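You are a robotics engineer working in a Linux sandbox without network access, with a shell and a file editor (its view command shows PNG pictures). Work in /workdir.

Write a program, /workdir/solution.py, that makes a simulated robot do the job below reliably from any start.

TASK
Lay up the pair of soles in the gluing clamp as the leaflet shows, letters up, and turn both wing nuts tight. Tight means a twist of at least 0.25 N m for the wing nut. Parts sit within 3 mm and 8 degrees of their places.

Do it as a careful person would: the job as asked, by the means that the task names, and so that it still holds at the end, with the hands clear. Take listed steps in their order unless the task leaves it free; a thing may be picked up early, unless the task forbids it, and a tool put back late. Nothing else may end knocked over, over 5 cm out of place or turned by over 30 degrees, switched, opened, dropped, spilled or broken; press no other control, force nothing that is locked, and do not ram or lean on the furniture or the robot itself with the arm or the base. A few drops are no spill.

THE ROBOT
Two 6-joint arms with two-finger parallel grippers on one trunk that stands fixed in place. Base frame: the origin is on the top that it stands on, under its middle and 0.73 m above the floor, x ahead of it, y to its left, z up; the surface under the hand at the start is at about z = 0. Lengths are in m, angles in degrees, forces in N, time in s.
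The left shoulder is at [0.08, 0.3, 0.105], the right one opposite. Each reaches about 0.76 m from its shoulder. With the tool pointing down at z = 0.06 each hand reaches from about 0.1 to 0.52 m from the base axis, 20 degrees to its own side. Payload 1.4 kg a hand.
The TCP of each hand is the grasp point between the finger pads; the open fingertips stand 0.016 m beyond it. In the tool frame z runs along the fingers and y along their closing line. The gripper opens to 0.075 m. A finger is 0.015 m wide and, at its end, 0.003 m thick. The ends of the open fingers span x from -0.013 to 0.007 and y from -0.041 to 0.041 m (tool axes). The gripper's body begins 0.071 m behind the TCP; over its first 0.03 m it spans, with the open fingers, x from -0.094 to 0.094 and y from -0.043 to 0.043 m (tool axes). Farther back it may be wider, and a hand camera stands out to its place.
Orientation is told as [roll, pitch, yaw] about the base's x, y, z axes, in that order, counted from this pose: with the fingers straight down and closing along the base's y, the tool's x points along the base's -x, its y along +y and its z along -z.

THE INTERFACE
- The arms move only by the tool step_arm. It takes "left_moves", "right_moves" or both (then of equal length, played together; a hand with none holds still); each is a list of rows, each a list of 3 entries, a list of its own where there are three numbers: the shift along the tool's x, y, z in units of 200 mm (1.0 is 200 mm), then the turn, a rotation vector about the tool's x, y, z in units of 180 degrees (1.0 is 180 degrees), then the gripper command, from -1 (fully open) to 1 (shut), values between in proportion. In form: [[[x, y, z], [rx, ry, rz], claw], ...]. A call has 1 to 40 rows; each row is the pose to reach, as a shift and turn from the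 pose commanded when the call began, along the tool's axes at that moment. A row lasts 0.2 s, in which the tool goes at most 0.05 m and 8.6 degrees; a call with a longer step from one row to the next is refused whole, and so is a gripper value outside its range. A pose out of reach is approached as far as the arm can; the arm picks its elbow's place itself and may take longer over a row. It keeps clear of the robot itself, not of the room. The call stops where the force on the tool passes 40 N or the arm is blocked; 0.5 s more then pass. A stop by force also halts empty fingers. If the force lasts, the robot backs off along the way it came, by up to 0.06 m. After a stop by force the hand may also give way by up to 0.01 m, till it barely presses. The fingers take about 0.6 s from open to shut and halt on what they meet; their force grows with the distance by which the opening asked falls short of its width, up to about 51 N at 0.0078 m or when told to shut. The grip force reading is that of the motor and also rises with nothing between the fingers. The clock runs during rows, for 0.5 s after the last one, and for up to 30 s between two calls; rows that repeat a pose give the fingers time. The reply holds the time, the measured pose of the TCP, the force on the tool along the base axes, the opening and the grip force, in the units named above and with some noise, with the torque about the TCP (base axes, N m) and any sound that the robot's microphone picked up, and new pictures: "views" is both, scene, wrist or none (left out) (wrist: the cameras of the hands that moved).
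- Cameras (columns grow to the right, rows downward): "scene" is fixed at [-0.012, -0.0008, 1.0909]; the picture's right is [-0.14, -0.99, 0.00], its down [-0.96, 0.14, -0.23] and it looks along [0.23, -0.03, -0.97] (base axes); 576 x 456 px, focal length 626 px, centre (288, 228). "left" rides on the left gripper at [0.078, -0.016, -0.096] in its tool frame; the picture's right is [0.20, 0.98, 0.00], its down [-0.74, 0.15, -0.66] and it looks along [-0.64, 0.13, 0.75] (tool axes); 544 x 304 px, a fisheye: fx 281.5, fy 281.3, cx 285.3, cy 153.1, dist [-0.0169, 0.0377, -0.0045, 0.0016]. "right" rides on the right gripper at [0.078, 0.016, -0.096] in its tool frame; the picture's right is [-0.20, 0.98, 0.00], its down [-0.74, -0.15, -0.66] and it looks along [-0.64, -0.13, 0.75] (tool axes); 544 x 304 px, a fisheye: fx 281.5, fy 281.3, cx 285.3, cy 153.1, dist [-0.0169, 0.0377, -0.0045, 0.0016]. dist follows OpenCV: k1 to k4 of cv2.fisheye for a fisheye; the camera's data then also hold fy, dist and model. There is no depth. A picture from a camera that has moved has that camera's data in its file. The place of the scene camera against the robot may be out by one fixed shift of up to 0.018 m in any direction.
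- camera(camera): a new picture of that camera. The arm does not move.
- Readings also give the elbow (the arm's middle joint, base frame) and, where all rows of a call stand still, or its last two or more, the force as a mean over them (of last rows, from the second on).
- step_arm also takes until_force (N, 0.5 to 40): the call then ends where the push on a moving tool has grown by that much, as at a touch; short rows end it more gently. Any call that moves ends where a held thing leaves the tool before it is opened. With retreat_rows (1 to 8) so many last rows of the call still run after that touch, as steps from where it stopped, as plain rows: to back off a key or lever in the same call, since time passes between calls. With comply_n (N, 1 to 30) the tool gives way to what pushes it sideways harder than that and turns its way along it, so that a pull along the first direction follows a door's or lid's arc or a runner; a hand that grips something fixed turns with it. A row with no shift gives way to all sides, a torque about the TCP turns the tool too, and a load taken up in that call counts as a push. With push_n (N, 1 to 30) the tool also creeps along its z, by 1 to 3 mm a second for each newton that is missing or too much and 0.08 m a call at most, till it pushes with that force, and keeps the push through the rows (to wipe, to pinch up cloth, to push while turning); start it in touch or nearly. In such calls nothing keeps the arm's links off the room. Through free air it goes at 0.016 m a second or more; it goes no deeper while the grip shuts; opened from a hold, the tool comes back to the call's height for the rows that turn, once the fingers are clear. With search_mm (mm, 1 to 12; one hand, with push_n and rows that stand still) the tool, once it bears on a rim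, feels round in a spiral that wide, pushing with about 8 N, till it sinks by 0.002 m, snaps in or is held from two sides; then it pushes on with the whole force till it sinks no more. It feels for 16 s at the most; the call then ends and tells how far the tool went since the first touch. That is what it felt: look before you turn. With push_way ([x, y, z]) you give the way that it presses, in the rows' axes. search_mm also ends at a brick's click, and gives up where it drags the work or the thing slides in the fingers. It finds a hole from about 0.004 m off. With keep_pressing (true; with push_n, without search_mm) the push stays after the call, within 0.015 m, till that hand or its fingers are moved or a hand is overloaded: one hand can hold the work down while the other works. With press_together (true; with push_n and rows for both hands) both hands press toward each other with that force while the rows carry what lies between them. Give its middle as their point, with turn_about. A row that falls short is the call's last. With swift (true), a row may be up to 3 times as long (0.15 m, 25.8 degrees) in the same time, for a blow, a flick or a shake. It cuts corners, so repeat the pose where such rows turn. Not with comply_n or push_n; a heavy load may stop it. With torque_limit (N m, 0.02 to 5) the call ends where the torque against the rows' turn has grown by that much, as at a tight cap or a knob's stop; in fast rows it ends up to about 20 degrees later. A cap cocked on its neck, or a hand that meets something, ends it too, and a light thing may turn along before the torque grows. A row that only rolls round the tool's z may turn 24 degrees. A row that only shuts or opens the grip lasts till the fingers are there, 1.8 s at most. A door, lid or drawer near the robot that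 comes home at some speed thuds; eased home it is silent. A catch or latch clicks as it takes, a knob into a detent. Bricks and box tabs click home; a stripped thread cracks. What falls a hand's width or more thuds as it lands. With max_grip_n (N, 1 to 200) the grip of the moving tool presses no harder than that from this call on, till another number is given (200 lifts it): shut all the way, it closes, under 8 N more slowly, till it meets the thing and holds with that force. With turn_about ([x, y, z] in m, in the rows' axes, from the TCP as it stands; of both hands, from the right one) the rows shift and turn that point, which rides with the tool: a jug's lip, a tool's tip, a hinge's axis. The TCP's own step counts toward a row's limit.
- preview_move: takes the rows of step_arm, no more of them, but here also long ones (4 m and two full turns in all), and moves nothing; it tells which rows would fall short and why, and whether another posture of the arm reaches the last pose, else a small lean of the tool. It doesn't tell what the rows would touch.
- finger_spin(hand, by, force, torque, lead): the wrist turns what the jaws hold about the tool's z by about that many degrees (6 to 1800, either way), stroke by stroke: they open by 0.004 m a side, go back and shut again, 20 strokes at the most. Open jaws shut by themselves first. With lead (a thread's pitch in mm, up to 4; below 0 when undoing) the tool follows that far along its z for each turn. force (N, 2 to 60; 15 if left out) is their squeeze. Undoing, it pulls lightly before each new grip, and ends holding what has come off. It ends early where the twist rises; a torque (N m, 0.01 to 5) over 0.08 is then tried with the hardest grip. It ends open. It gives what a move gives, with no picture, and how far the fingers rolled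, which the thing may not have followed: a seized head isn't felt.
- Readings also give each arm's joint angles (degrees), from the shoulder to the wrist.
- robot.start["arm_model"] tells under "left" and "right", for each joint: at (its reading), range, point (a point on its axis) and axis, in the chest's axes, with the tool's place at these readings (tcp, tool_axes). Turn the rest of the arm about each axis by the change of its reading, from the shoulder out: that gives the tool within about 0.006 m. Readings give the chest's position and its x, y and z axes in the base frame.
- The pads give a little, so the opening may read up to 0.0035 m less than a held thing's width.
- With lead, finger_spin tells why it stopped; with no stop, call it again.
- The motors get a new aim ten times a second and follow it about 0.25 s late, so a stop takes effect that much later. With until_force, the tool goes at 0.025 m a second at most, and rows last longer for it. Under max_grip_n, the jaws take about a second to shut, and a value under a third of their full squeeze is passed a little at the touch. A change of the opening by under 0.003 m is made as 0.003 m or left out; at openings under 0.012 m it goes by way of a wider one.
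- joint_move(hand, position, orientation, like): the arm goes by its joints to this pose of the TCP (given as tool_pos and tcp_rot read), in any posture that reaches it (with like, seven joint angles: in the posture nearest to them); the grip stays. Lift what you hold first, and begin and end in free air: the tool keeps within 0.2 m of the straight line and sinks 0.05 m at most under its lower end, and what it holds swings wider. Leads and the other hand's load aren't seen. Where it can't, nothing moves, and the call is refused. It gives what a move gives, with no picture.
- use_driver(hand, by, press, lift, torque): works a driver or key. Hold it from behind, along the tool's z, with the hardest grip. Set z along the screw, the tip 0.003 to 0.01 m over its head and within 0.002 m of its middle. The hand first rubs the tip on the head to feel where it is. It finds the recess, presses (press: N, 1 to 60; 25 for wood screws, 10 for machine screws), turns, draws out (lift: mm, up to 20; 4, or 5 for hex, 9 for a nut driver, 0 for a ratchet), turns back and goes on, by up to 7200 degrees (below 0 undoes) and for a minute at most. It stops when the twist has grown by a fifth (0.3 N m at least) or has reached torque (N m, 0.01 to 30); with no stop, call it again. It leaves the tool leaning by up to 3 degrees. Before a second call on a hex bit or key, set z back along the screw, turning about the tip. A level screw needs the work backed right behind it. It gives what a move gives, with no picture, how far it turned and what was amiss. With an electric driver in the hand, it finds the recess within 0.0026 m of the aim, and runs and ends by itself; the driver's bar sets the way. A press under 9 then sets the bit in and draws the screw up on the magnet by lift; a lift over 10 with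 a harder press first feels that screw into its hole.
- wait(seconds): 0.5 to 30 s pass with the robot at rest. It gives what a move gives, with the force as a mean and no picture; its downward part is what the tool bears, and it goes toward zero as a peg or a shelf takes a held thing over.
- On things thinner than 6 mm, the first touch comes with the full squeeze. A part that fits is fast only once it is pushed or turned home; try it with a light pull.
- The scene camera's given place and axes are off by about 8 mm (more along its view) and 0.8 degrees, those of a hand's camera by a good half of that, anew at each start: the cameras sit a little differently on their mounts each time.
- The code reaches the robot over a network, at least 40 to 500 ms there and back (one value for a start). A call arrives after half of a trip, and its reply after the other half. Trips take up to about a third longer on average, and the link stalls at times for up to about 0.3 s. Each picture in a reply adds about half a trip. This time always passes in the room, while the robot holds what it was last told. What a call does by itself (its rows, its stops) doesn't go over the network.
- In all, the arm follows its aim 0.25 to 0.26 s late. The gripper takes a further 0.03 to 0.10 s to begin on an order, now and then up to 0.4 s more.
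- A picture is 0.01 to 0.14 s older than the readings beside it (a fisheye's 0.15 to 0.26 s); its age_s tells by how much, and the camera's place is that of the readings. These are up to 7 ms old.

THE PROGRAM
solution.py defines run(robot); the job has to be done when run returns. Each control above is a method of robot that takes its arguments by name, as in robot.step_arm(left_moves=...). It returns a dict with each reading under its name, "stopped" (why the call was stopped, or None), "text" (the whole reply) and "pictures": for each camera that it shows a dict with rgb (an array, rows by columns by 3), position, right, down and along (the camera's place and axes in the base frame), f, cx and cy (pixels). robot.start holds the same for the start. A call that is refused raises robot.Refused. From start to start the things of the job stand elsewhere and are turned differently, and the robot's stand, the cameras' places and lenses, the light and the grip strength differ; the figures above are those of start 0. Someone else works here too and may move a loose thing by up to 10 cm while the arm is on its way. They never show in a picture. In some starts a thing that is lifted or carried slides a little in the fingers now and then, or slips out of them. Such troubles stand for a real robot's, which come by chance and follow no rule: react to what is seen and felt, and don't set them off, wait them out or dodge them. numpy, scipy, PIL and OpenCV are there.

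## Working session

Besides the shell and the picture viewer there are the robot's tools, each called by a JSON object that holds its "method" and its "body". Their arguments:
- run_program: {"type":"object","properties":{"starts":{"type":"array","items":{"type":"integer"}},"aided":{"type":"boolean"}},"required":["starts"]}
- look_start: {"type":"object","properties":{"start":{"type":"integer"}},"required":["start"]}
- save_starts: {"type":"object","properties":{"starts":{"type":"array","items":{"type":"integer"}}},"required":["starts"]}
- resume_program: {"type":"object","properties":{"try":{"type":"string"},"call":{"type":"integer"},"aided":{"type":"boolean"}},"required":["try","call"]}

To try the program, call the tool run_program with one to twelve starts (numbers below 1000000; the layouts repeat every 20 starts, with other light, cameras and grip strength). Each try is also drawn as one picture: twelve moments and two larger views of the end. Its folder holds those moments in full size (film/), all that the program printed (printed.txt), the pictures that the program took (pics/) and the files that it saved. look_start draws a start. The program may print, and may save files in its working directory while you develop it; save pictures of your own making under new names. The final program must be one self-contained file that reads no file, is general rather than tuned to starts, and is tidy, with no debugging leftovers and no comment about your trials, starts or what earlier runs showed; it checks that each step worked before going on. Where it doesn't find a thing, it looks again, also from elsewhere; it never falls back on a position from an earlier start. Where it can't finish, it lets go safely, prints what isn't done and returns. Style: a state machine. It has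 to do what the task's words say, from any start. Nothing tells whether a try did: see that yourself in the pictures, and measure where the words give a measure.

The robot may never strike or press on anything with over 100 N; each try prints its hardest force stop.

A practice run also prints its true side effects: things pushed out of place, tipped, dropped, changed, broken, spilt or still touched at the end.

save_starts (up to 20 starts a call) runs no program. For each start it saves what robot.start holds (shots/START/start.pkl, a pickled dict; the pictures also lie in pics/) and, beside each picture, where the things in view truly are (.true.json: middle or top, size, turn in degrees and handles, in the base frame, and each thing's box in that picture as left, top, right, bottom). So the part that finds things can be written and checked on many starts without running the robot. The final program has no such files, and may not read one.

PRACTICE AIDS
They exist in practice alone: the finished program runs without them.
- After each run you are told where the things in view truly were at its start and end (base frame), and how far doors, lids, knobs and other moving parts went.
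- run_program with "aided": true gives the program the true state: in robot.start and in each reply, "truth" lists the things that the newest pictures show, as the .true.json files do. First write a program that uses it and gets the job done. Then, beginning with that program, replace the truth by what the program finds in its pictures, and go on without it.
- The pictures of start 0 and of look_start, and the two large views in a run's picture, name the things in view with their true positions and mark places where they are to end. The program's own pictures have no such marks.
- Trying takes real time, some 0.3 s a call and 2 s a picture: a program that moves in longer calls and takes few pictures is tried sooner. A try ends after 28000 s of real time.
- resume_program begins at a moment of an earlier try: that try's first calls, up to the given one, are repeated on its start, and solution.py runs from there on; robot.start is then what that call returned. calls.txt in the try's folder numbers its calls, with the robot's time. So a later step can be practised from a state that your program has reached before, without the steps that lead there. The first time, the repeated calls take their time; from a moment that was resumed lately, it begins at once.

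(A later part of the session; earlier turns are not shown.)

```bash
cd /workdir; ls; wc -l src/*.py; cat src/g_job.py
```

```text
bak
dev
pics
runs
shots
solution.py
src
start0
tmp
  305 src/a_shapes.py
  149 src/b_arm.py
  349 src/c_vision.py
  171 src/d_find.py
  237 src/e_plan.py
   68 src/f_rig.py
  662 src/g_job.py
 1941 total
# ---------------------------------------------------------------- the job

GRIP = {"midsole": 16, "footbed": 16, "bar": 200, "nut": 200}
# Above this height nothing stands on the board.
SKY = BOARD_Z + STUD_TOP + 22 * MM
# The left hand's places for looking over its half of the table: x, y, yaw and pitch.
POSTS = np.array([(0.39, 0.30, 0, -8), (0.38, 0.47, 10, -10), (0.23, 0.48, 10, 0), (0.22, 0.31, 0, 0),
                  (0.22, 0.14, -20, 0), (0.26, 0.10, -90, 0), (0.26, -0.03, -90, 0), (0.38, 0.12, -20, -15)])
# Where to try for a stud, along the tool's x and y; the camera judges x the worst.
PECKS = np.array([(0, 0), (2, 0), (-2, 0), (0, 0), (0, 2), (0, -2), (4, 0), (-4, 0), (2, 2), (2, -2), (-2, 2), (-2, -2)]) * MM
# The upward force that tells of a touch (N).
TOUCH = 6
# The thread: its pitch, how far a nut runs down it, and the half turns that this may take.
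PITCH, RUN, FEWEST_STROKES, STROKES = 1.25 * MM, 7 * MM, 10, 16
# The twist that counts as tight, and the reading that proves it in spite of the joints' friction (N m).
TIGHT, FIRM = 0.25, 0.75
# A nut trails the turning hand by this angle, with a wing against a finger.
WING_LAG = 21


class Seat:
    """A place in the clamp, in the bed's frame, and the part that has been put there."""

    def __init__(self, name, kind, side, pose, clear):
        self.name, self.kind, self.side, self.pose = name, kind, side, pose
        self.rise = clear - pose[2, 3]
        self.part = None

    def goals(self, bed):
        """The poses in which a part fits here."""
        step = {"bar": 180, "washer": 30, "nut": 10}.get(self.kind, 360)
        return np.array([bed.pose @ self.pose @ turn(2, yaw) for yaw in range(0, 360, step)])

    def entry(self, bed):
        """The moves that a hand needs room for when it holds a part at the seat."""
        axis = bed.pose @ self.pose
        turns = (-60, -120, -180) if self.kind == "nut" else ()
        return [shift(z=self.rise)] + [axis @ turn(2, yaw) @ inverse(axis) for yaw in turns]


def seats():
    """The leaflet's steps in their order."""
    steps, level = [], PLATE
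    for kind in ("outsole", "midsole", "footbed", "pad"):
        steps += [Seat(f"{name} {kind}", kind, side, shift(0, side * SOLE_Y, level), PIN_TOP + 4 * MM)
                  for name, side in (("left", 1), ("right", -1))]
        level += THICKNESS[kind]
    level -= GROOVE_DEPTH
    for kind, height in (("bar", level), ("washer", level + THICKNESS["bar"]), ("nut", STUD_TOP - LEAD_IN)):
        steps += [Seat(f"{name} {kind}", kind, 0, flat(x, 0, height, 90), STUD_TOP + 4 * MM)
                  for name, x in (("toe", STUD_X), ("heel", -STUD_X))]
    return steps


def note(*words):
    print(*words, flush=True)


class Job:
    """The state machine. Each state is a method that returns the next state."""

    TRIES, SURVEYS = 20, 8

    def __init__(self, robot):
        self.hands = [Hand(1, robot.start), Hand(-1, robot.start)]
        self.bed, self.board, self.seats = Body("bed", "bed"), Body("board", "board"), seats()
        self.parts = [Body(seat.name if seat.side else seat.kind, seat.kind, seat.side) for seat in self.seats]
        self.filter = Filter(self.hands, [self.bed, self.board] + self.parts)
        self.rig = Rig(robot, self.hands, self.filter)
        self.seat = self.part = self.leg = self.options = self.first = None
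        self.tries = self.searches = self.surveys = self.strokes = 0
        self.snug = False

    def run(self):
        state = self.survey
        while state is not None:
            state = state()

    @property
    def laid(self):
        return [seat.part for seat in self.seats if seat.part is not None]

    @property
    def marks(self):
        """The clamp and the top of what lies in it, by which a camera finds its place."""
        return [self.bed] + [part for part in self.laid if part.kind != "nut"][-6:]

    # ------------------------------------------------------------ getting about

    def shape(self, hand):
        """Points of the gripper and of what it holds, in the tool frame."""
        points = gripper_points(hand.width, 10 * MM)
        return points if hand.held is None else np.vstack([points, carry(hand.held.local, hand.held.points)])

    def relief(self):
        return Relief(self.filter.solids([hand.held for hand in self.hands]))

    def go(self, hand, pose, floor=0.0):
        """Take a hand over everything to a pose, with the other hand out of the way."""
        other = self.hands[hand is self.hands[0]]
        if other.side * other.pose[1, 3] < 0.4 and other.side * pose[1, 3] > other.side * other.pose[1, 3] - 0.5:
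            self.park(other)
        poses = route(hand, hand.pose, pose, self.shape(hand), self.relief(), floor)
        return poses is not None and self.rig.move(hand, poses)

    def park(self, hand):
        pose = tool_at((0.26, 0.47 * hand.side, 0.14), 0)
        poses = route(hand, hand.pose, pose, self.shape(hand), self.relief(), SKY)
        self.rig.move(hand, poses or [above(hand.pose, 0.05), pose])

    def hover(self, hand, pose, height):
        """A pose within reach at a height over another."""
        raised = within_reach(hand, above(pose, height), self.shape(hand), self.relief(), 4 * MM, 0)
        return above(pose, height) if raised is None else raised

    # ------------------------------------------------------------ looking

    def look(self, hand):
        """A new picture, with the hand's errors brought up to date from the clamp and the board."""
        return self.anchor(self.rig.look(hand))

    def anchor(self, view, needed=0.45):
        self.filter.loosen(self.bed, doubt(0.1, 0, 0, 0.04))
        view.edges, view.shows_clamp = None, False
        if self.filter.observe(view, self.marks + [self.board], needed) >= needed:
            fits = view.edges.fits[view.edges.owner < len(self.marks)]
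            view.shows_clamp = fits.sum() > 0.5 * len(fits) + 3
        return view

    def clamp_in_place(self, view):
        """Whether the view shows the clamp where it was, or only a little pushed aside."""
        start = self.filter.state()
        if not view.shows_clamp:
            self.filter.loosen(self.bed, doubt(4, 0, 0, 3))
            if not self.anchor(view, 0.65).shows_clamp:
                self.filter.restore(start)
        return view.shows_clamp

    def measure(self, view, body, *doubts):
        """Fit a body to a view, with ever wider doubt about it while it fits badly."""
        start, best = self.filter.state(), (0.0, None)
        for sigmas, enough in zip(doubts, (0.72, 0.6, 0)):
            self.filter.restore(start)
            self.filter.loosen(body, sigmas)
            share = self.filter.observe(view, [body], 0.45)
            if share > best[0] + 0.1 * (best[0] >= 0.45):
                best = share, self.filter.state()
            if best[0] > enough:
                break
        self.filter.restore(best[1] if best[0] >= 0.45 else start)
        return best[0] >= 0.45

    def likeliest(self, view, body, poses, sigmas):
        """Fit a body from each of several poses and keep the best; the first is favoured a little."""
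        start, best = self.filter.state(), (-1.0, None)
        for index, pose in enumerate(poses):
            self.filter.restore(start)
            self.filter.put(body, body.parent, pose, sigmas)
            share = self.filter.observe(view, [body], 0) - 0.04 * (index > 0)
            if share > best[0]:
                best = share, self.filter.state()
        self.filter.restore(best[1] if best[0] >= 0.45 else start)
        return best[0] >= 0.45

    def measure_resting(self, view, part, *wider):
        lean = 6 if part.kind == "nut" and tilt(part.pose) > 30 else 0.2
        return self.measure(view, part, doubt(2, 0.2, lean, 3), doubt(5, 0.3, lean, 6), *wider)

    def measure_held(self, view, part):
        return self.measure(view, part, np.array([0.7 * MM, 0.3 * MM, 0.2 * MM, 0.3, 0.7, 0.7]),
                            np.array([4 * MM, 0.7 * MM, 1.5 * MM, 1.5, 6, 3]))

    def tour(self):
        """Pictures from all posts of both hands; later tours stray from the posts."""
        views = []
        for hand in self.hands:
            if hand.held is None:
                hand.claw = FULL_OPENING
            strays = self.filter.random.uniform(-1, 1, POSTS.shape) * (0.02, 0.04, 20, 4) * (self.surveys > 1)
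            for x, y, yaw, pitch in POSTS + strays:
                self.go(hand, self.hover(hand, tool_at((x, y * hand.side, 0.145), yaw * hand.side, pitch), 0), SKY)
                views.append(self.rig.look(hand))
        return views

    def orient(self, views):
        """Find the board and the clamp in views of both hands, and learn the arms' errors from them."""
        if not self.find_board(views, 20):
            return False
        finder = Finder(self.filter, views, "steel")
        found = finder.candidates(self.bed)
        if not found:
            return False
        rough = flat(*found[0][1][:2, 3], BOARD_Z, heading(found[0][1]))
        ranked = finder.ranked(self.bed, rough)
        finders = [[Finder(self.filter, [view], "steel") for view in [v for v in ranked if v.hand is hand][:3]]
                   for hand in self.hands]
        self.filter.put(self.bed, None, rough, doubt(30, 0.2, 0.05, 5))
        return self.lock(finders[0], range(4)) and self.lock(finders[1], [0]) and self.find_board(views, 6)

    def register(self, views):
        """Work out the camera's place for each view, from the clamp outward; tells whether the clamp showed."""
        clamp = self.bed.pose[:3, 3]
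        for view in sorted(views, key=lambda view: length((carry(view.camera, (0, 0, 0.25)) - clamp)[:2])):
            self.rig.recall(view.hand, view.joints)
            self.anchor(view)
            if view.hand.held is None:
                self.filter.observe_fingers(view)
            view.fix(self.board)
        return sum(view.shows_clamp for view in views) > 2

    def find_board(self, views, millimetres):
        self.board.local = None
        pose = Finder(self.filter, views, "mat").middle()
        if pose is not None:
            self.filter.put(self.board, None, pose, doubt(millimetres, 0.2, 0.05, millimetres / 6))
            self.filter.furniture = furniture(self.board)
        return pose is not None

    def lock(self, finders, quarters):
        """Fit one hand's view to the clamp, whose square plate may be turned by these quarter turns."""
        start, rough = self.filter.state(), self.bed.pose
        for finder in finders:
            view, results = finder.views[0], []
            poses = [pose for _, pose in finder.candidates(self.bed)[:4]] or [rough]
            seen = min(poses, key=lambda pose: length((pose - rough)[:2, 3]))
            sight = np.r_[unit(seen[:3, 3] - view.camera[:3, 3]) * 20 * MM, 0, 0, 0]
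            noise = np.diag(doubt(4, 4, 6, 2) ** 2) + np.outer(sight, sight)
            for quarter in quarters:
                self.rig.recall(view.hand, view.joints)
                self.bed.local = rough @ turn(2, 90 * quarter)
                yaw = heading(self.bed.pose) + wrap(heading(seen) - heading(rough), 90)
                self.filter.suggest(view, self.bed, flat(*seen[:2, 3], BOARD_Z, yaw), noise)
                results.append((self.filter.observe(view, self.marks), self.filter.state()))
                self.filter.restore(start)
            share, state = max(results, key=lambda result: result[0])
            if share > (0.62 if self.laid else 0.72):
                self.filter.restore(state)
                return True
        return False

    def find(self, views, bodies, lean=0.0):
        """Look for one of some like bodies in all views together, then in each alone. Returns it, or None."""
        colour = bodies[0].prisms[0].colour
        screens = [part for part in self.parts if part.known and not lean]
        finder = Finder(self.filter, views, colour, screens)
        scouts = (Finder(self.filter, [view], colour, screens) for view in views if len(views) > 1)
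        found = (finder.settle(bodies, self.board, lean, scout) for scout in itertools.chain([finder], scouts))
        return next(filter(None, found), None)

    def find_parts(self, views, lean=0.0):
        """Look in the views for every part whose place is not known, the big ones first."""
        for kind in dict.fromkeys(part.kind for part in self.parts):
            lost = [part for part in self.parts if part.kind == kind and part.local is None]
            while lost and self.find(views, lost, lean):
                lost = [part for part in lost if part.local is None]

    # ------------------------------------------------------------ states

    def survey(self):
        """Look over the whole table and find the board, the clamp and the loose parts."""
        self.surveys += 1
        if self.surveys > self.SURVEYS:
            return self.give_up
        views = self.tour()
        if self.part is None or self.part.parent not in self.hands:
            for part in set(self.parts) - set(self.laid):
                part.local = None
        # The battens are left out while it is not known what covers them.
        prisms, self.board.prisms = self.board.prisms, self.board.prisms[:2]
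        found = (self.bed.known or self.orient(views)) and self.register(views)
        self.board.prisms = prisms
        for hand in self.hands:
            self.rig.recall(hand, hand.solve(hand.reading)[0])
        if not found:
            note("The clamp was not found; looking again")
            self.bed.local = None
            return self.survey
        self.filter.furniture = furniture(self.board)
        for lean in (0, 8):
            self.find_parts(views, lean)
        return self.choose if self.seat is None else self.plan

    def search(self):
        """Look for the part from several sides round the place where it was."""
        hand, part = self.leg.hand, self.part
        place, part.local, views = part.pose[:3, 3], None, []
        self.searches += 1
        if self.searches % 3 == 0:
            return self.survey
        bearing = np.arctan2(*(place - hand.base)[1::-1]) / RAD
        self.rig.move(hand, [self.hover(hand, hand.pose, max(SKY + TIP - hand.pose[2, 3], 0))], stride=0.015)
        hand.claw = FULL_OPENING
        for back, yaw in ((0.02, 0), (0.04, 60), (0.11, 0), (0.04, -60)):
            pose = flat(*place[:2], SKY + TIP, bearing + yaw) @ shift(x=-back) @ DOWN
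            self.go(hand, self.hover(hand, pose, 0), SKY)
            views.append(self.look(hand))
            views[-1].fix(self.board)
            if len(views) % 2 == 0 and self.find(views, [part]):
                return self.plan
        return self.plan if self.find(views, [part], 8) else self.survey
< truncated lines 319-377 >
...Y - 12 * MM if length((hand.pose - pose)[:2, 3]) > 0.1 else 0.0

    def grip(self):
        """Close on the part, lift it and see how it sits in the fingers."""
        hand, grasp, part, rig = self.leg.hand, self.leg.grasp, self.part, self.rig
        top = carry(part.pose, part.points)[:, 2].max()
        hand.claw = grasp.opening
        tool = part.pose @ grasp.pose
        rig.move(hand, [above(tool, min(top - carry(tool, (0, 0, TIP))[2] + 7 * MM, Planner.LIFT))], stride=0.012)
        if not self.measure_resting(self.look(hand), part):
            return self.search
        tool = part.pose @ grasp.pose
        rig.move(hand, [above(tool, 5 * MM)], stride=5 * MM)
        rig.reach(hand, tool, 3 * MM)
        if length((hand.pose - tool)[:3, 3]) < 3.5 * MM:
            rig.jaws(hand, 0, GRIP.get(part.kind, 30))
        if not 0.75 * grasp.width - 1.5 * MM < hand.width < grasp.width + 3.5 * MM:
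            note("The fingers did not close well on the", part.name)
            rig.jaws(hand, grasp.opening)
            rig.move(hand, [above(hand.pose, Planner.LIFT)], stride=0.01)
            grasp.cost += 4
            return self.search
        seated = inverse(hand.pose) @ part.pose
        seated[1, 3] += (inverse(grasp.pose) - seated)[1, 3]
        self.filter.put(part, hand, hand.pose @ seated, np.array([MM, 0.6 * MM, 0.6 * MM, 0.7, 1.5, 1.5]))
        hand.held = part
        if part.kind in FOAM:
            part.prisms = build(part.kind, part.side, min(1.0, hand.width / grasp.width))
        rig.move(hand, [above(hand.pose, Planner.LIFT)], stride=6 * MM)
        if self.holding() and not grasp.tipping:
            self.measure_held(rig.look(hand), part)
        return self.carry

    def holding(self):
        return self.leg.hand.width > 0.6 * self.leg.grasp.width

    def target(self, height=0.0):
        """The tool's pose that holds the part at a height over where it is to be let go."""
        goal = self.leg.target
        if self.leg.final:
            goals = self.seat.goals(self.bed)
            goal = goals[np.einsum("nij,ij->n", goals[:, :3, :3], goal[:3, :3]).argmax()]
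        return above(goal, height) @ inverse(self.part.local)

    def carry(self):
        """Take the part over its place and line it up there."""
        hand, rise = self.leg.hand, self.seat.rise if self.leg.final else 8 * MM
        if not self.holding():
            return self.dropped
        if min(hand.room(self.target()), hand.room(self.target(rise))) < 0.8:
            return self.plan
        arrived = self.go(hand, self.hover(hand, self.target(), rise + 8 * MM))
        for height in (4 * MM, MM):
            if not self.holding():
                return self.dropped
            if not arrived:
                return self.plan
            view = self.look(hand)
            if self.leg.grasp.tipping:
                return self.stand_up
            if self.leg.final and not self.clamp_in_place(view):
                note("The clamp is not where it was")
                self.bed.local = None
                return self.survey
            self.measure_held(view, self.part)
            arrived = self.rig.move(hand, [self.target(rise + height)], stride=5 * MM)
        return self.insert if self.leg.final else self.set_down

    @property
    def height(self):
        """How high the held part is over the place where it is to be let go."""
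        return (self.leg.hand.pose - self.target())[2, 3]

    def lower(self, start, end, stage, aside=np.eye(4)):
        """Lower the held part in stages; tells whether nothing held it up."""
        hand = self.leg.hand
        for height in np.linspace(start, end, int(np.ceil(max(start - end, 0) / stage)) + 1)[1:]:
            self.rig.move(hand, [aside @ self.target(height)], stride=3 * MM)
            if hand.force[2] > TOUCH or not self.holding():
                return False
        return True

    def stand_up(self):
        """Set the leaning nut on its rim and draw the lower finger out from under it."""
        hand = self.leg.hand
        self.rig.move(hand, [self.target()], stride=4 * MM)
        self.lower(0, -10 * MM, 3 * MM)
        self.rig.jaws(hand, 19 * MM)
        self.rig.move(hand, [shift(*-25 * MM * unit(hand.pose[:2, 2])) @ hand.pose], stride=3 * MM)
        self.let_go(self.board, self.leg.rest, 0.045)
        return self.plan

    def set_down(self):
        """Put the part down on the board, to be taken anew."""
        self.lower(8 * MM, -0.5 * MM, 5 * MM)
        if not self.holding():
            return self.dropped
        self.let_go(self.board, self.leg.rest, 0.045)
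        return self.plan

    def let_go(self, parent, pose, height):
        hand = self.leg.hand
        self.rig.jaws(hand, self.leg.grasp.opening - 2 * MM)
        self.filter.put(self.part, parent, pose, doubt(1.5, 0.4, 0.3, 1.5))
        self.part.prisms = build(self.part.kind, self.part.side)
        hand.held = None
        self.rig.move(hand, [above(hand.pose, Planner.LIFT), self.hover(hand, hand.pose, height)], stride=8 * MM)

    def insert(self):
        """Lower the part between the pins or onto the stud."""
        hand, seat, part, rig = self.leg.hand, self.seat, self.part, self.rig
        entered = self.lower(seat.rise, seat.rise - 11 * MM, 3 * MM) if seat.side else self.find_stud()
        if entered and part.kind != "nut":
            entered = self.lower(self.height, 10 * MM if part.kind == "bar" else -1.5 * MM, 7 * MM)
        if entered and part.kind == "bar":
            self.work_in()
        if not self.holding():
            return self.dropped
        for other in self.laid[-4:]:
            self.filter.loosen(other, doubt(0.6, 0.3, 0.1, 0.4))
        self.measure_held(self.look(hand), part)
        if not self.sits(inverse(self.bed.pose) @ part.pose, 2.5 * MM if seat.side else 5 * MM, 3.5 * MM):
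            note("The", part.name, "did not go down into its place")
            rig.move(hand, [above(hand.pose, seat.rise + 4 * MM - self.height)], stride=5 * MM)
            return self.plan
        if part.kind == "nut":
            return self.start_thread
        self.let_go(self.bed, self.bed.pose @ seat.pose @ turn(2, heading(inverse(self.bed.pose @ seat.pose) @ part.pose)),
                    max(seat.rise, 0.045))
        return self.check_bar if part.kind == "bar" else self.check

    def find_stud(self):
        """Get the part's hole over the stud, with light pecks round about if it lands on the stud's top."""
        hand, top = self.leg.hand, self.seat.rise - 4 * MM
        for peck in PECKS:
            aside = shift(*unit(hand.pose[:2, :2].T).T @ peck)
            raised = above(hand.pose, max(top + 5 * MM - self.height, 0))
            self.rig.move(hand, [raised, aside @ self.target(top + 5 * MM), aside @ self.target(top + 3 * MM)], 3 * MM)
            self.lower(top + 3 * MM, top - 7 * MM, 2 * MM, aside)
            if not self.holding():
                break
            if self.height < top - 3 * MM:
                # The stud's axis and top tell better than the camera how the part sits in the fingers.
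                felt = shift(*(self.stud - self.part.pose)[:2, 3], self.seat.rise - 4 * MM - top)
                self.filter.put(self.part, hand, felt @ self.part.pose, doubt(0.6, 0.6, 0.6, 0.8))
                return True
            top = max(top, self.height)
        return False

    def work_in(self):
        """Wag a bar down its stud, past the thread's end and into the grooves; this squares up the pads."""
        hand, phases = self.leg.hand, np.arange(1, 55) * 30 * RAD
        sizes = np.minimum(np.linspace(4, 0, len(phases)), 1)
        heights = np.maximum(10 * MM - 0.6 * MM * np.arange(len(phases)), -2 * MM)
        for sense in (1, -1, 1):
            wags = [flat(size * 1.5 * MM * np.cos(1.5 * phase), size * 2.5 * MM * np.sin(1.5 * phase), height,
                         size * 6 * np.sin(phase)) for phase, size, height in zip(sense * phases, sizes, heights)]
            self.rig.move(hand, [self.stud @ wag @ inverse(self.stud) @ self.target() for wag in wags])
            if self.height < 3.5 * MM or not self.holding():
                break
            self.rig.move(hand, [self.target(12 * MM)], stride=3 * MM)

    def sits(self, pose, across, up):
        """Whether a pose in the bed's frame is that of the current seat."""
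        error = inverse(self.seat.pose) @ pose
        period = {"bar": 180, "washer": 1, "nut": 1}.get(self.seat.kind, 360)
        heights = carry(error, self.part.points)[:, 2] - self.part.points[:, 2]
        return (length(error[:2, 3]) < across and heights.max() < up
                and abs(wrap(heading(error), period)) < 4)

    def check(self):
        """See that the part lies in its place."""
        if not self.measure_resting(self.look(self.leg.hand), self.part, doubt(4, 3, 4, 6)):
            return self.search
        if not self.sits(self.part.local, 2.5 * MM, 3.5 * MM):
            note("The", self.part.name, "lies out of place")
            return self.plan
        self.seat.part = self.part
        return self.choose

    def check_bar(self):
        """See from the side that the bar lies down in the grooves, and not on their rims."""
        hand, bar = self.leg.hand, self.part
        cocked = [shift(y=-y) @ turn(0, 9 * np.sign(y)) @ shift(y=y) for y in (0.01, -0.01)]
        changes, level, seen = [np.eye(4), shift(z=GROOVE_DEPTH)] + cocked, bar.local, False
        for pose in sorted((hand.pose @ shift(y=y) for y in (0.085, -0.085)), key=lambda pose: -hand.room(pose)):
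            self.go(hand, self.hover(hand, pose, 0))
            view = self.look(hand)
            if self.likeliest(view, bar, [self.bed.pose @ level @ change for change in changes], doubt(0.6, 0.15, 0.15, 1)):
                seen = True
                if self.sits(bar.local, 2.5 * MM, 2 * MM):
                    self.seat.part = bar
                    return self.choose
        note("The bar lies out of place")
        return self.plan if seen else self.search

    def dropped(self):
        """Take it that the part has fallen under the hand."""
        note("The", self.part.name, "slipped out of the fingers")
        self.let_go(self.board, self.part.pose, Planner.LIFT)
        return self.search

    def start_thread(self):
        """Leave the nut to the stud, and keep the grip for the first stroke."""
        self.first = inverse(self.stud) @ self.target()
        self.strokes, self.snug = 0, False
        self.filter.put(self.part, self.bed, self.stud @ self.first @ self.part.local, doubt(0.3, 1, 0.3, 3))
        self.leg.hand.held = None
        return self.run_down

    @property
    def stud(self):
        return self.bed.pose @ self.seat.pose

    @property
    def turned(self):
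        """How far the hand has gone clockwise in this stroke."""
        return 90 - wrap(heading(inverse(self.stud) @ self.leg.hand.pose) - heading(self.first) + 90)

    def swept(self, pose, start, end):
        """The pose carried clockwise round the stud from one angle to another."""
        angles = np.linspace(start, end, int(abs(end - start) / 7.5) + 2)[1:]
        return [self.stud @ turn(2, -angle) @ inverse(self.stud) @ pose for angle in angles]

    def run_down(self):
        """Give the nut half a turn, unless it comes to bear; the first strokes press it into the thread."""
        hand = self.leg.hand
        options = {"push_n": 5} if self.strokes % STROKES < 2 else {}
        self.snug = not self.rig.move(hand, self.swept(hand.pose, 0, 180), torque_limit=TIGHT, **options)
        return self.tighten if self.snug else self.regrip

    def tighten(self):
        """Go on slowly with the stroke till the nut stands a firm twist."""
        hand = self.leg.hand
        for _ in range(12):
            if self.turned > 170:
                break
            self.rig.move(hand, self.swept(hand.pose, 0, min(174 - self.turned, 60)), swing=2, torque_limit=2 * TIGHT)
            self.rig.move(hand, self.swept(hand.pose, 0, 5))
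            note("tighten", self.strokes, self.turned, hand.torque, hand.force, "yaw", heading(hand.pose))
            if hand.torque[2] > FIRM:
                return self.release if self.strokes >= FEWEST_STROKES else self.back_off
        return self.regrip

    def regrip(self):
        """Open, turn back and take the hub anew, as much lower as the nut has gone."""
        hand, rig = self.leg.hand, self.rig
        note("stroke", self.strokes, self.turned, "z", (hand.pose - self.stud @ self.first)[2, 3] * 1000, hand.torque, hand.force)
        self.strokes += 1
        sink = RUN if self.snug and self.strokes > FEWEST_STROKES else min(self.strokes % STROKES * PITCH / 2, RUN)
        rig.jaws(hand, 0.06)
        if self.strokes == 2 * STROKES:
            return self.leave_nut
        rig.move(hand, self.swept(above(self.stud @ self.first, -sink), self.turned, 0))
        if self.strokes % 3 == 0:
            self.look(hand)
        rig.reach(hand, above(self.stud @ self.first, -sink), 3 * MM)
        rig.jaws(hand, 0)
        if hand.width < 1.4 * HUB_RADIUS:
            return self.leave_nut
        return self.tighten if self.snug else self.run_down

    def back_off(self):
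        """The nut has jammed high on the stud: undo the stroke and begin it anew."""
        hand = self.leg.hand
        self.tries += 4
        self.rig.move(hand, self.swept(hand.pose, 0, -self.turned))
        return self.run_down if self.tries < self.TRIES else self.leave_nut

    def leave_nut(self):
        """The thread has not taken the nut: look where it is."""
        note("The nut did not run down the stud")
        self.let_go(self.board, self.part.pose, 0.045)
        return self.search

    def release(self):
        """Let go of the tight nut."""
        hand = self.leg.hand
        pose = above(self.stud, -RUN) @ turn(2, heading(inverse(self.stud) @ hand.pose) + WING_LAG)
        self.rig.jaws(hand, 0.06)
        self.filter.put(self.part, self.bed, pose, doubt(0.3, 0.5, 0.3, 3))
        self.rig.move(hand, [above(hand.pose, 0.03)], stride=8 * MM)
        self.seat.part = self.part
        return self.choose

    def give_up(self):
        """Put down whatever is in the fingers."""
        for hand in self.hands:
            if hand.held is not None:
                gap = self.relief().gap(hand.pose[None], self.shape(hand), 0)[0]
                self.rig.move(hand, [above(hand.pose, -gap)], stride=5 * MM)
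                self.let_go(self.board, self.part.pose, 0.045)
        return self.finish

    def finish(self):
        """Take the hands away and tell what is left undone."""
        for hand in self.hands:
            self.park(hand)
        left = [seat.name for seat in self.seats if seat.part is None]
        note("Not done: " + ", ".join(left) if left else "The soles are laid up and both wing nuts are tight")


def run(robot):
    Job(robot).run()
```

```bash
cd /workdir; cat src/f_rig.py; cat dev/xp.py dev/rp.py
```

```text
# ---------------------------------------------------------------- motion

def line(start, end, stride, swing):
    """Poses from start (left out) to end in even steps."""
    step = between(start, end)
    count = int(max(1, np.ceil(length(step[:3]) / stride), np.ceil(length(step[3:]) / swing)))
    return [nudged(start, step * (k + 1) / count) for k in range(count)]


class Rig:
    """Moves the hands to true poses and keeps the filter up with the readings."""

    def __init__(self, robot, hands, estimate):
        self.robot, self.hands, self.filter = robot, hands, estimate
        self.stopped = None

    def play(self, hand, steps, **options):
        """One call of rows, given as poses in the tool's frame. Tells whether it ran to its end."""
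        claw = float(np.clip(1 - 2 * hand.claw / FULL_OPENING, -1, 1))
        last, steps = steps[-1], [between(np.eye(4), step) for step in steps]
        rows = [[(step[:3] / 0.2).tolist(), (step[3:] / 180).tolist(), claw] for step in steps]
        reply = self.robot.step_arm(**{hand.name + "_moves": rows}, **options)
        for each in self.hands:
            before = each.joints
            each.read(reply)
            if np.abs(each.joints - before).max() > 0.3:
                self.filter.travelled(each, each.joints - before)
        self.stopped = reply["stopped"]
        # The joints hunt round their aim, so only a part of a small miss is taken for real.
        miss = between(hand.reading, hand.aim @ last)
        known = not self.stopped and "push_n" not in options
        hand.aim = nudged(hand.reading, known * miss * min(0.7, 1.5 * MM / (length(miss[:3]) + 1e-9)))
        return not self.stopped

    def move(self, hand, poses, stride=0.03, swing=8.0, **options):
        """Lead the tool through true poses, unless one of them is well out of reach."""
        if hand.room(np.array(poses)).min() < -10:
            return False
        aims = [hand.aim]
        for pose in poses:
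            aims += line(aims[-1], hand.chain(hand.joints_for(pose))[0], stride, swing)
        aims.append(aims[-1])
        return all(self.play(hand, [inverse(aims[first]) @ aim for aim in aims[first + 1:first + 41]], **options)
                   for first in range(0, len(aims) - 1, 40))

    def reach(self, hand, pose, stride):
        """Move to a nearby pose, and once more if the tool has ended clearly off it."""
        self.move(hand, [pose], stride)
        if length((hand.pose - pose)[:3, 3]) > 1.8 * MM:
            self.move(hand, [pose], stride)

    def press(self, hand, force, rows, **options):
        """Let the tool creep straight down till it pushes with a force."""
        return self.play(hand, [np.eye(4)] * rows, push_n=force, push_way=(-hand.pose[2, :3]).tolist(), **options)

    def jaws(self, hand, opening, force=200):
        hand.claw = min(opening, FULL_OPENING)
        self.play(hand, [np.eye(4)] * 2, max_grip_n=force)

    def recall(self, hand, joints):
        """Reckon with other readings of a hand, to work through an earlier view."""
        self.filter.travelled(hand, joints - hand.joints)
        hand.joints = joints

    def look(self, hand):
        return View(hand, self.robot.camera(camera=hand.name)["pictures"][hand.name])


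import os; os.environ['OMP_NUM_THREADS']=os.environ['OPENBLAS_NUM_THREADS']='1'
import sys; sys.path.insert(0,'/workdir/dev')
from truth import *
cv2.setNumThreads(1)
import sol,time,traceback,glob
class Stream:
    def __init__(s,name): s.name,s.n,s.f=name,0,None
    def append(s,x):
        s.f=s.f or open(s.name,'wb');pickle.dump(x,s.f);s.f.flush();s.n+=1
    def extend(s,xs): [s.append(x) for x in xs]
    def __len__(s): return s.n
def unstream(name):
    out=[]
    with open(name,'rb') as f:
        try:
            while 1: out.append(pickle.load(f))
        except (EOFError,pickle.UnpicklingError): pass
    return out[0] if len(out)==1 and isinstance(out[0],list) else out
LOG=Stream('log.pkl');FITS=Stream('fits.pkl');CLOCK=[0]
TR=[]
def tprint(*a):
    if not TR: TR.append(open('trace.txt','w'))
    print('[%d]'%(len(LOG)-1),*a,flush=True,file=TR[0])
def _note(*a):
    a=[('%.2f'%x if isinstance(x,float) else x) for x in a]
    tprint('##',*a)
    if a[0]!='Step:' and a[0][0].isupper(): print('[%d]'%(len(LOG)-1),*a)
sol.note=_note
class Rec:
    def __init__(s,r): s.r=r; s.start=r.start; s.Refused=r.Refused
    def __getattr__(s,n):
        def f(**k):
            t=time.time();o=getattr(s.r,n)(**k);o['wall']=(t,time.time());LOG.append((n,k,o));CLOCK[0]=o.get('clock',CLOCK[0])
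            if o.get('stopped'): tprint('STOP',o['stopped'])
            elif 'out of reach' in o['text'] or 'would meet' in o['text']: tprint('TEXT',o['text'].split('\n')[-1])
            if 'sound' in o: tprint('SOUND',o['sound'])
            return o
        return f
def snapshot(job):
    F=job.filter
    return dict(errors=[h.errors.copy() for h in job.hands],joints=[h.joints.copy() for h in job.hands],width=[h.width for h in job.hands],gain=[h.gain for h in job.hands],cov=F.covariance.astype(np.float32),
      bodies=[(None if b.parent is None else 'bed' if b.parent is job.bed else b.parent.name,None if b.local is None else b.local.copy()) for b in F.bodies],
      seats=[None if s.part is None else job.parts.index(s.part) for s in job.seats],reading=[h.reading.copy() for h in job.hands],claw=[h.claw for h in job.hands])
def restore(j,snap):
    F=j.filter
    for i,(h,e,q,w,g) in enumerate(zip(j.hands,snap['errors'],snap['joints'],snap['width'],snap['gain'])):
        h.errors,h.joints,h.width,h.gain,h.held=e.copy(),q,w,g,None
        if 'reading' in snap: h.reading,h.claw=snap['reading'][i],snap['claw'][i];h.aim=h.reading
    par={None:None,'bed':j.bed,'board':j.board,'left':j.hands[0],'right':j.hands[1]}
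    for b,(p,l) in zip(F.bodies,snap['bodies']):
        b.parent,b.local=par[p],l;b.prisms=build(b.kind,b.side)
        if b.parent in j.hands:
            b.parent.held=b
            if b.kind in FOAM: b.prisms=build(b.kind,b.side,min(1,b.parent.width/.051))
    F.covariance=snap['cov'].astype(float);F.covariance+=1e-12*np.eye(F.size)
    for st,i in zip(j.seats,snap['seats']): st.part=None if i is None else j.parts[i]
    if j.board.local is not None: F.furniture=furniture(j.board)
STEPS={}
def instrument(job):
    F=job.filter;obs=F.observe
    def observe(view,bodies,needed=.5):
        snap=snapshot(job);b=bodies[0];p0=b.pose;c0=view.camera;view.edges=None
        q=obs(view,bodies,needed);d=between(inverse(c0)@p0,inverse(view.camera)@b.pose)
        if view.anchor is not None or getattr(job,'now','')=='survey':
            if q>.55 and view.anchor is not None and job.now!='survey': tprint('   cand',b.name,'q%.2f'%q,fmt(b.pose))
            return q
        FITS.append(dict(call=len(LOG)-1,hand=view.hand.name,bodies=[F.bodies.index(x) for x in bodies],q=q,before=snap,after=snapshot(job)))
        t='%s q%.2f n%d d%.1fmm %.1fdeg'%(b.name,q,0 if view.edges is None else len(view.edges.points),length(d[:3])*1e3,length(d[3:]))
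        if b is not job.bed:
            if job.seat and b.parent is not None and job.bed.known and length((job.bed.pose@job.seat.pose-b.pose)[:2,3])<.03: t+=' seat'+fmt(inverse(job.bed.pose@job.seat.pose)@b.pose)
            else: t+=' '+fmt(b.pose)
        tprint(' fit',t);return q
    F.observe=observe
    def run(state=None):
        state=state or job.survey;t0=time.time()
        job.leg=job.leg or Leg(job.hands[0],None,None)
        while state is not None:
            name=job.now=state.__name__
            if name=='choose': STEPS[len(LOG)-1]=snapshot(job);tprint('t=%.0f wall %.0f'%(CLOCK[0],time.time()-t0))
            state=state()
            if name=='survey' and job.bed.known: tprint('survey: bed',fmt(job.bed.pose),'board',fmt(job.board.pose),*['\n     %s %s'%(p.name,fmt(p.pose) if p.known else 'LOST') for p in job.parts if p not in job.laid])
            if name=='plan' and job.leg and state.__name__ in('approach','carry'):
                l=job.leg;tprint('leg',l.hand.name,'final' if l.final else 'relay','grasp',fmt(l.grasp.pose@DOWN),'to',fmt(l.target))
            elif name=='grip': tprint('grip width %.1f'%(job.leg.hand.width*1e3),'inhand',job.part.parent in job.hands and fmt(inverse(job.part.local)@DOWN))
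            elif (name,state and state.__name__) not in(('approach','grip'),('choose','plan'),('carry','insert'),('carry','set_down'),('insert','check'),('check','choose')): tprint(name,'->',state and state.__name__)
        tprint('wall %.0fs'%(time.time()-t0),'clock',CLOCK[0],'cpu %.0f'%time.process_time())
    job.run=run
def save(): pickle.dump(STEPS,open('steps.pkl','wb'))
def aided_survey(job,truth):
    B=bodies_of(truth);free=list(job.filter.bodies);F=job.filter
    for b,p in B:
        m=[x for x in free if (x.kind,x.side)==(b.kind,b.side)][0];free.remove(m)
        F.put(m,None,p,doubt(1,.2,.05,.5) if m in(job.bed,job.board) else doubt(3,.3,.2,2))
    F.furniture=furniture(job.board)
    for h in job.hands:
        for x,y,yaw,pitch in ((.39,.30,0,-8),(.24,.32,0,0),(.24,.14,-20,0),(.38,.14,-20,-15),(.26,.10,-90,0))+(((.24,.48,10,0),(.38,.46,10,-12)) if h.side<0 else ()):
            T=tool_at((x,y*h.side,.135),yaw*h.side,pitch)
            job.go(h,job.hover(h,T,0));v=job.look(h);F.observe_fingers(v)
    return job.choose
class Dummy:
    def __init__(s,start): s.start=start
def main(robot,patch=None,resume=None):
    r=Rec(robot);state=None
    if resume:
        d=glob.glob('/workdir/runs/%s*'%resume[0])[0];start=unstream(d+'/log.pkl')[0][2]
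        job=Job(Dummy(start));job.rig.robot=r;restore(job,pickle.load(open(d+'/steps.pkl','rb'))[resume[1]])
        LOG.append(('start',{},start));LOG.extend([('old',{},{})]*resume[1]);state=job.choose
    else: LOG.append(('start',{},r.start));job=Job(r)
    instrument(job)
    try:
        if patch: patch(job,r)
        job.run(state)
    except Exception: traceback.print_exc()
    finally: save()

def mid(robot,name,call,body):
    """resume in the middle of a step, from the snapshot of the fit at that call"""
    r=Rec(robot);d=glob.glob('/workdir/runs/%s*'%name)[0];L=unstream(d+'/log.pkl');start=L[0][2]
    job=Job(Dummy(start));job.rig.robot=r;restore(job,[f for f in unstream(d+'/fits.pkl') if f['call']==call][-1]['after'])
    LOG.append(('start',{},start));LOG.extend([('old',{},{})]*call);del L
    instrument(job);job.now='mid'
    job.seat=next((s for s in job.seats if s.part is None),None)
    try: body(job,r)
    except Exception: traceback.print_exc()
    finally: save()
from truth import *
from replay import crop,wire,sheet
import glob
from xp import restore,unstream
class Dummy:
    def __init__(s,start): s.start=start
class Run:
    def __init__(s,name):
        s.dir=glob.glob('/workdir/runs/%s*'%name)[0]
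        s.L=unstream(s.dir+'/log.pkl');s.FITS=unstream(s.dir+'/fits.pkl')
        s.job=Job(Dummy(s.L[0][2]))
    def restore(s,snap): restore(s.job,snap)
    def view(s,call,when='after',k=-1):
        f=[f for f in s.FITS if f['call']==call][k];s.restore(f[when]);s.f=f
        h=s.job.hands[f['hand']=='right'];return View(h,s.L[call][2]['pictures'][h.name])
    def calls(s): return sorted({f['call'] for f in s.FITS})
def topview(v,frame,z,lo,hi,res=.0004,gain=1.5):
    xs=np.arange(hi[0],lo[0],-res);ys=np.arange(hi[1],lo[1],-res);G=np.stack([*np.meshgrid(xs,ys,indexing='ij'),np.full((len(xs),len(ys)),z)],-1)
    im=pick_up(v.image,v.project(v.camera,carry(frame,G)))
    im=np.clip(im*gain,0,255).astype(np.uint8)
    for x in np.arange(np.ceil(lo[0]*100),hi[0]*100): 
        r=int((hi[0]-x/100)/res);cv2.line(im,(0,r),(6,r),(255,255,0));cv2.putText(im,'%d'%(x*10),(8,r+3),0,.3,(255,255,0))
    for y in np.arange(np.ceil(lo[1]*100),hi[1]*100):
        c=int((hi[1]-y/100)/res);cv2.line(im,(c,0),(c,6),(255,255,0))
        if y%2==0: cv2.putText(im,'%d'%(y*10),(c-10,16),0,.3,(255,255,0))
    return im
def overlay(r,call,scale=2):
    v=r.view(call);es=[]
    for f in [f for f in r.FITS if f['call']==call]:
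        B=[r.job.filter.bodies[i] for i in f['bodies']]
        if any(b.local is None for b in B): continue
        e=body_edges(v,B,r.job.filter.solids(B))
        if len(e.points)==0: continue
        e.match(3);o,w=e.nearest(np.zeros(len(e.points)),1);e.fits=(w>0)&(abs(o)<1);es.append(e)
    return draw(v,es,scale)
def calls(r,a,b):
    for i in range(a,min(b+1,len(r.L))):
        n,k,o=r.L[i]
        if n=='step_arm':
            h='right' if 'right_moves' in k else 'left';m=k[h+'_moves']
            print(i,h[0],len(m),np.round(np.array(m[-1][0])*200,1),np.round(np.array(m[-1][1])*180,1),'%.2f'%m[-1][2],{a:b for a,b in k.items() if 'moves' not in a and a!='push_way'},'p',np.array(o[h+'_tool_pos'])*1000,'F',o[h+'_contact_force'],'T',o[h+'_torque'],'w',o[h+'_width'],o[h+'_grip_force'],o['stopped'] or '')
        else: print(i,n)
```

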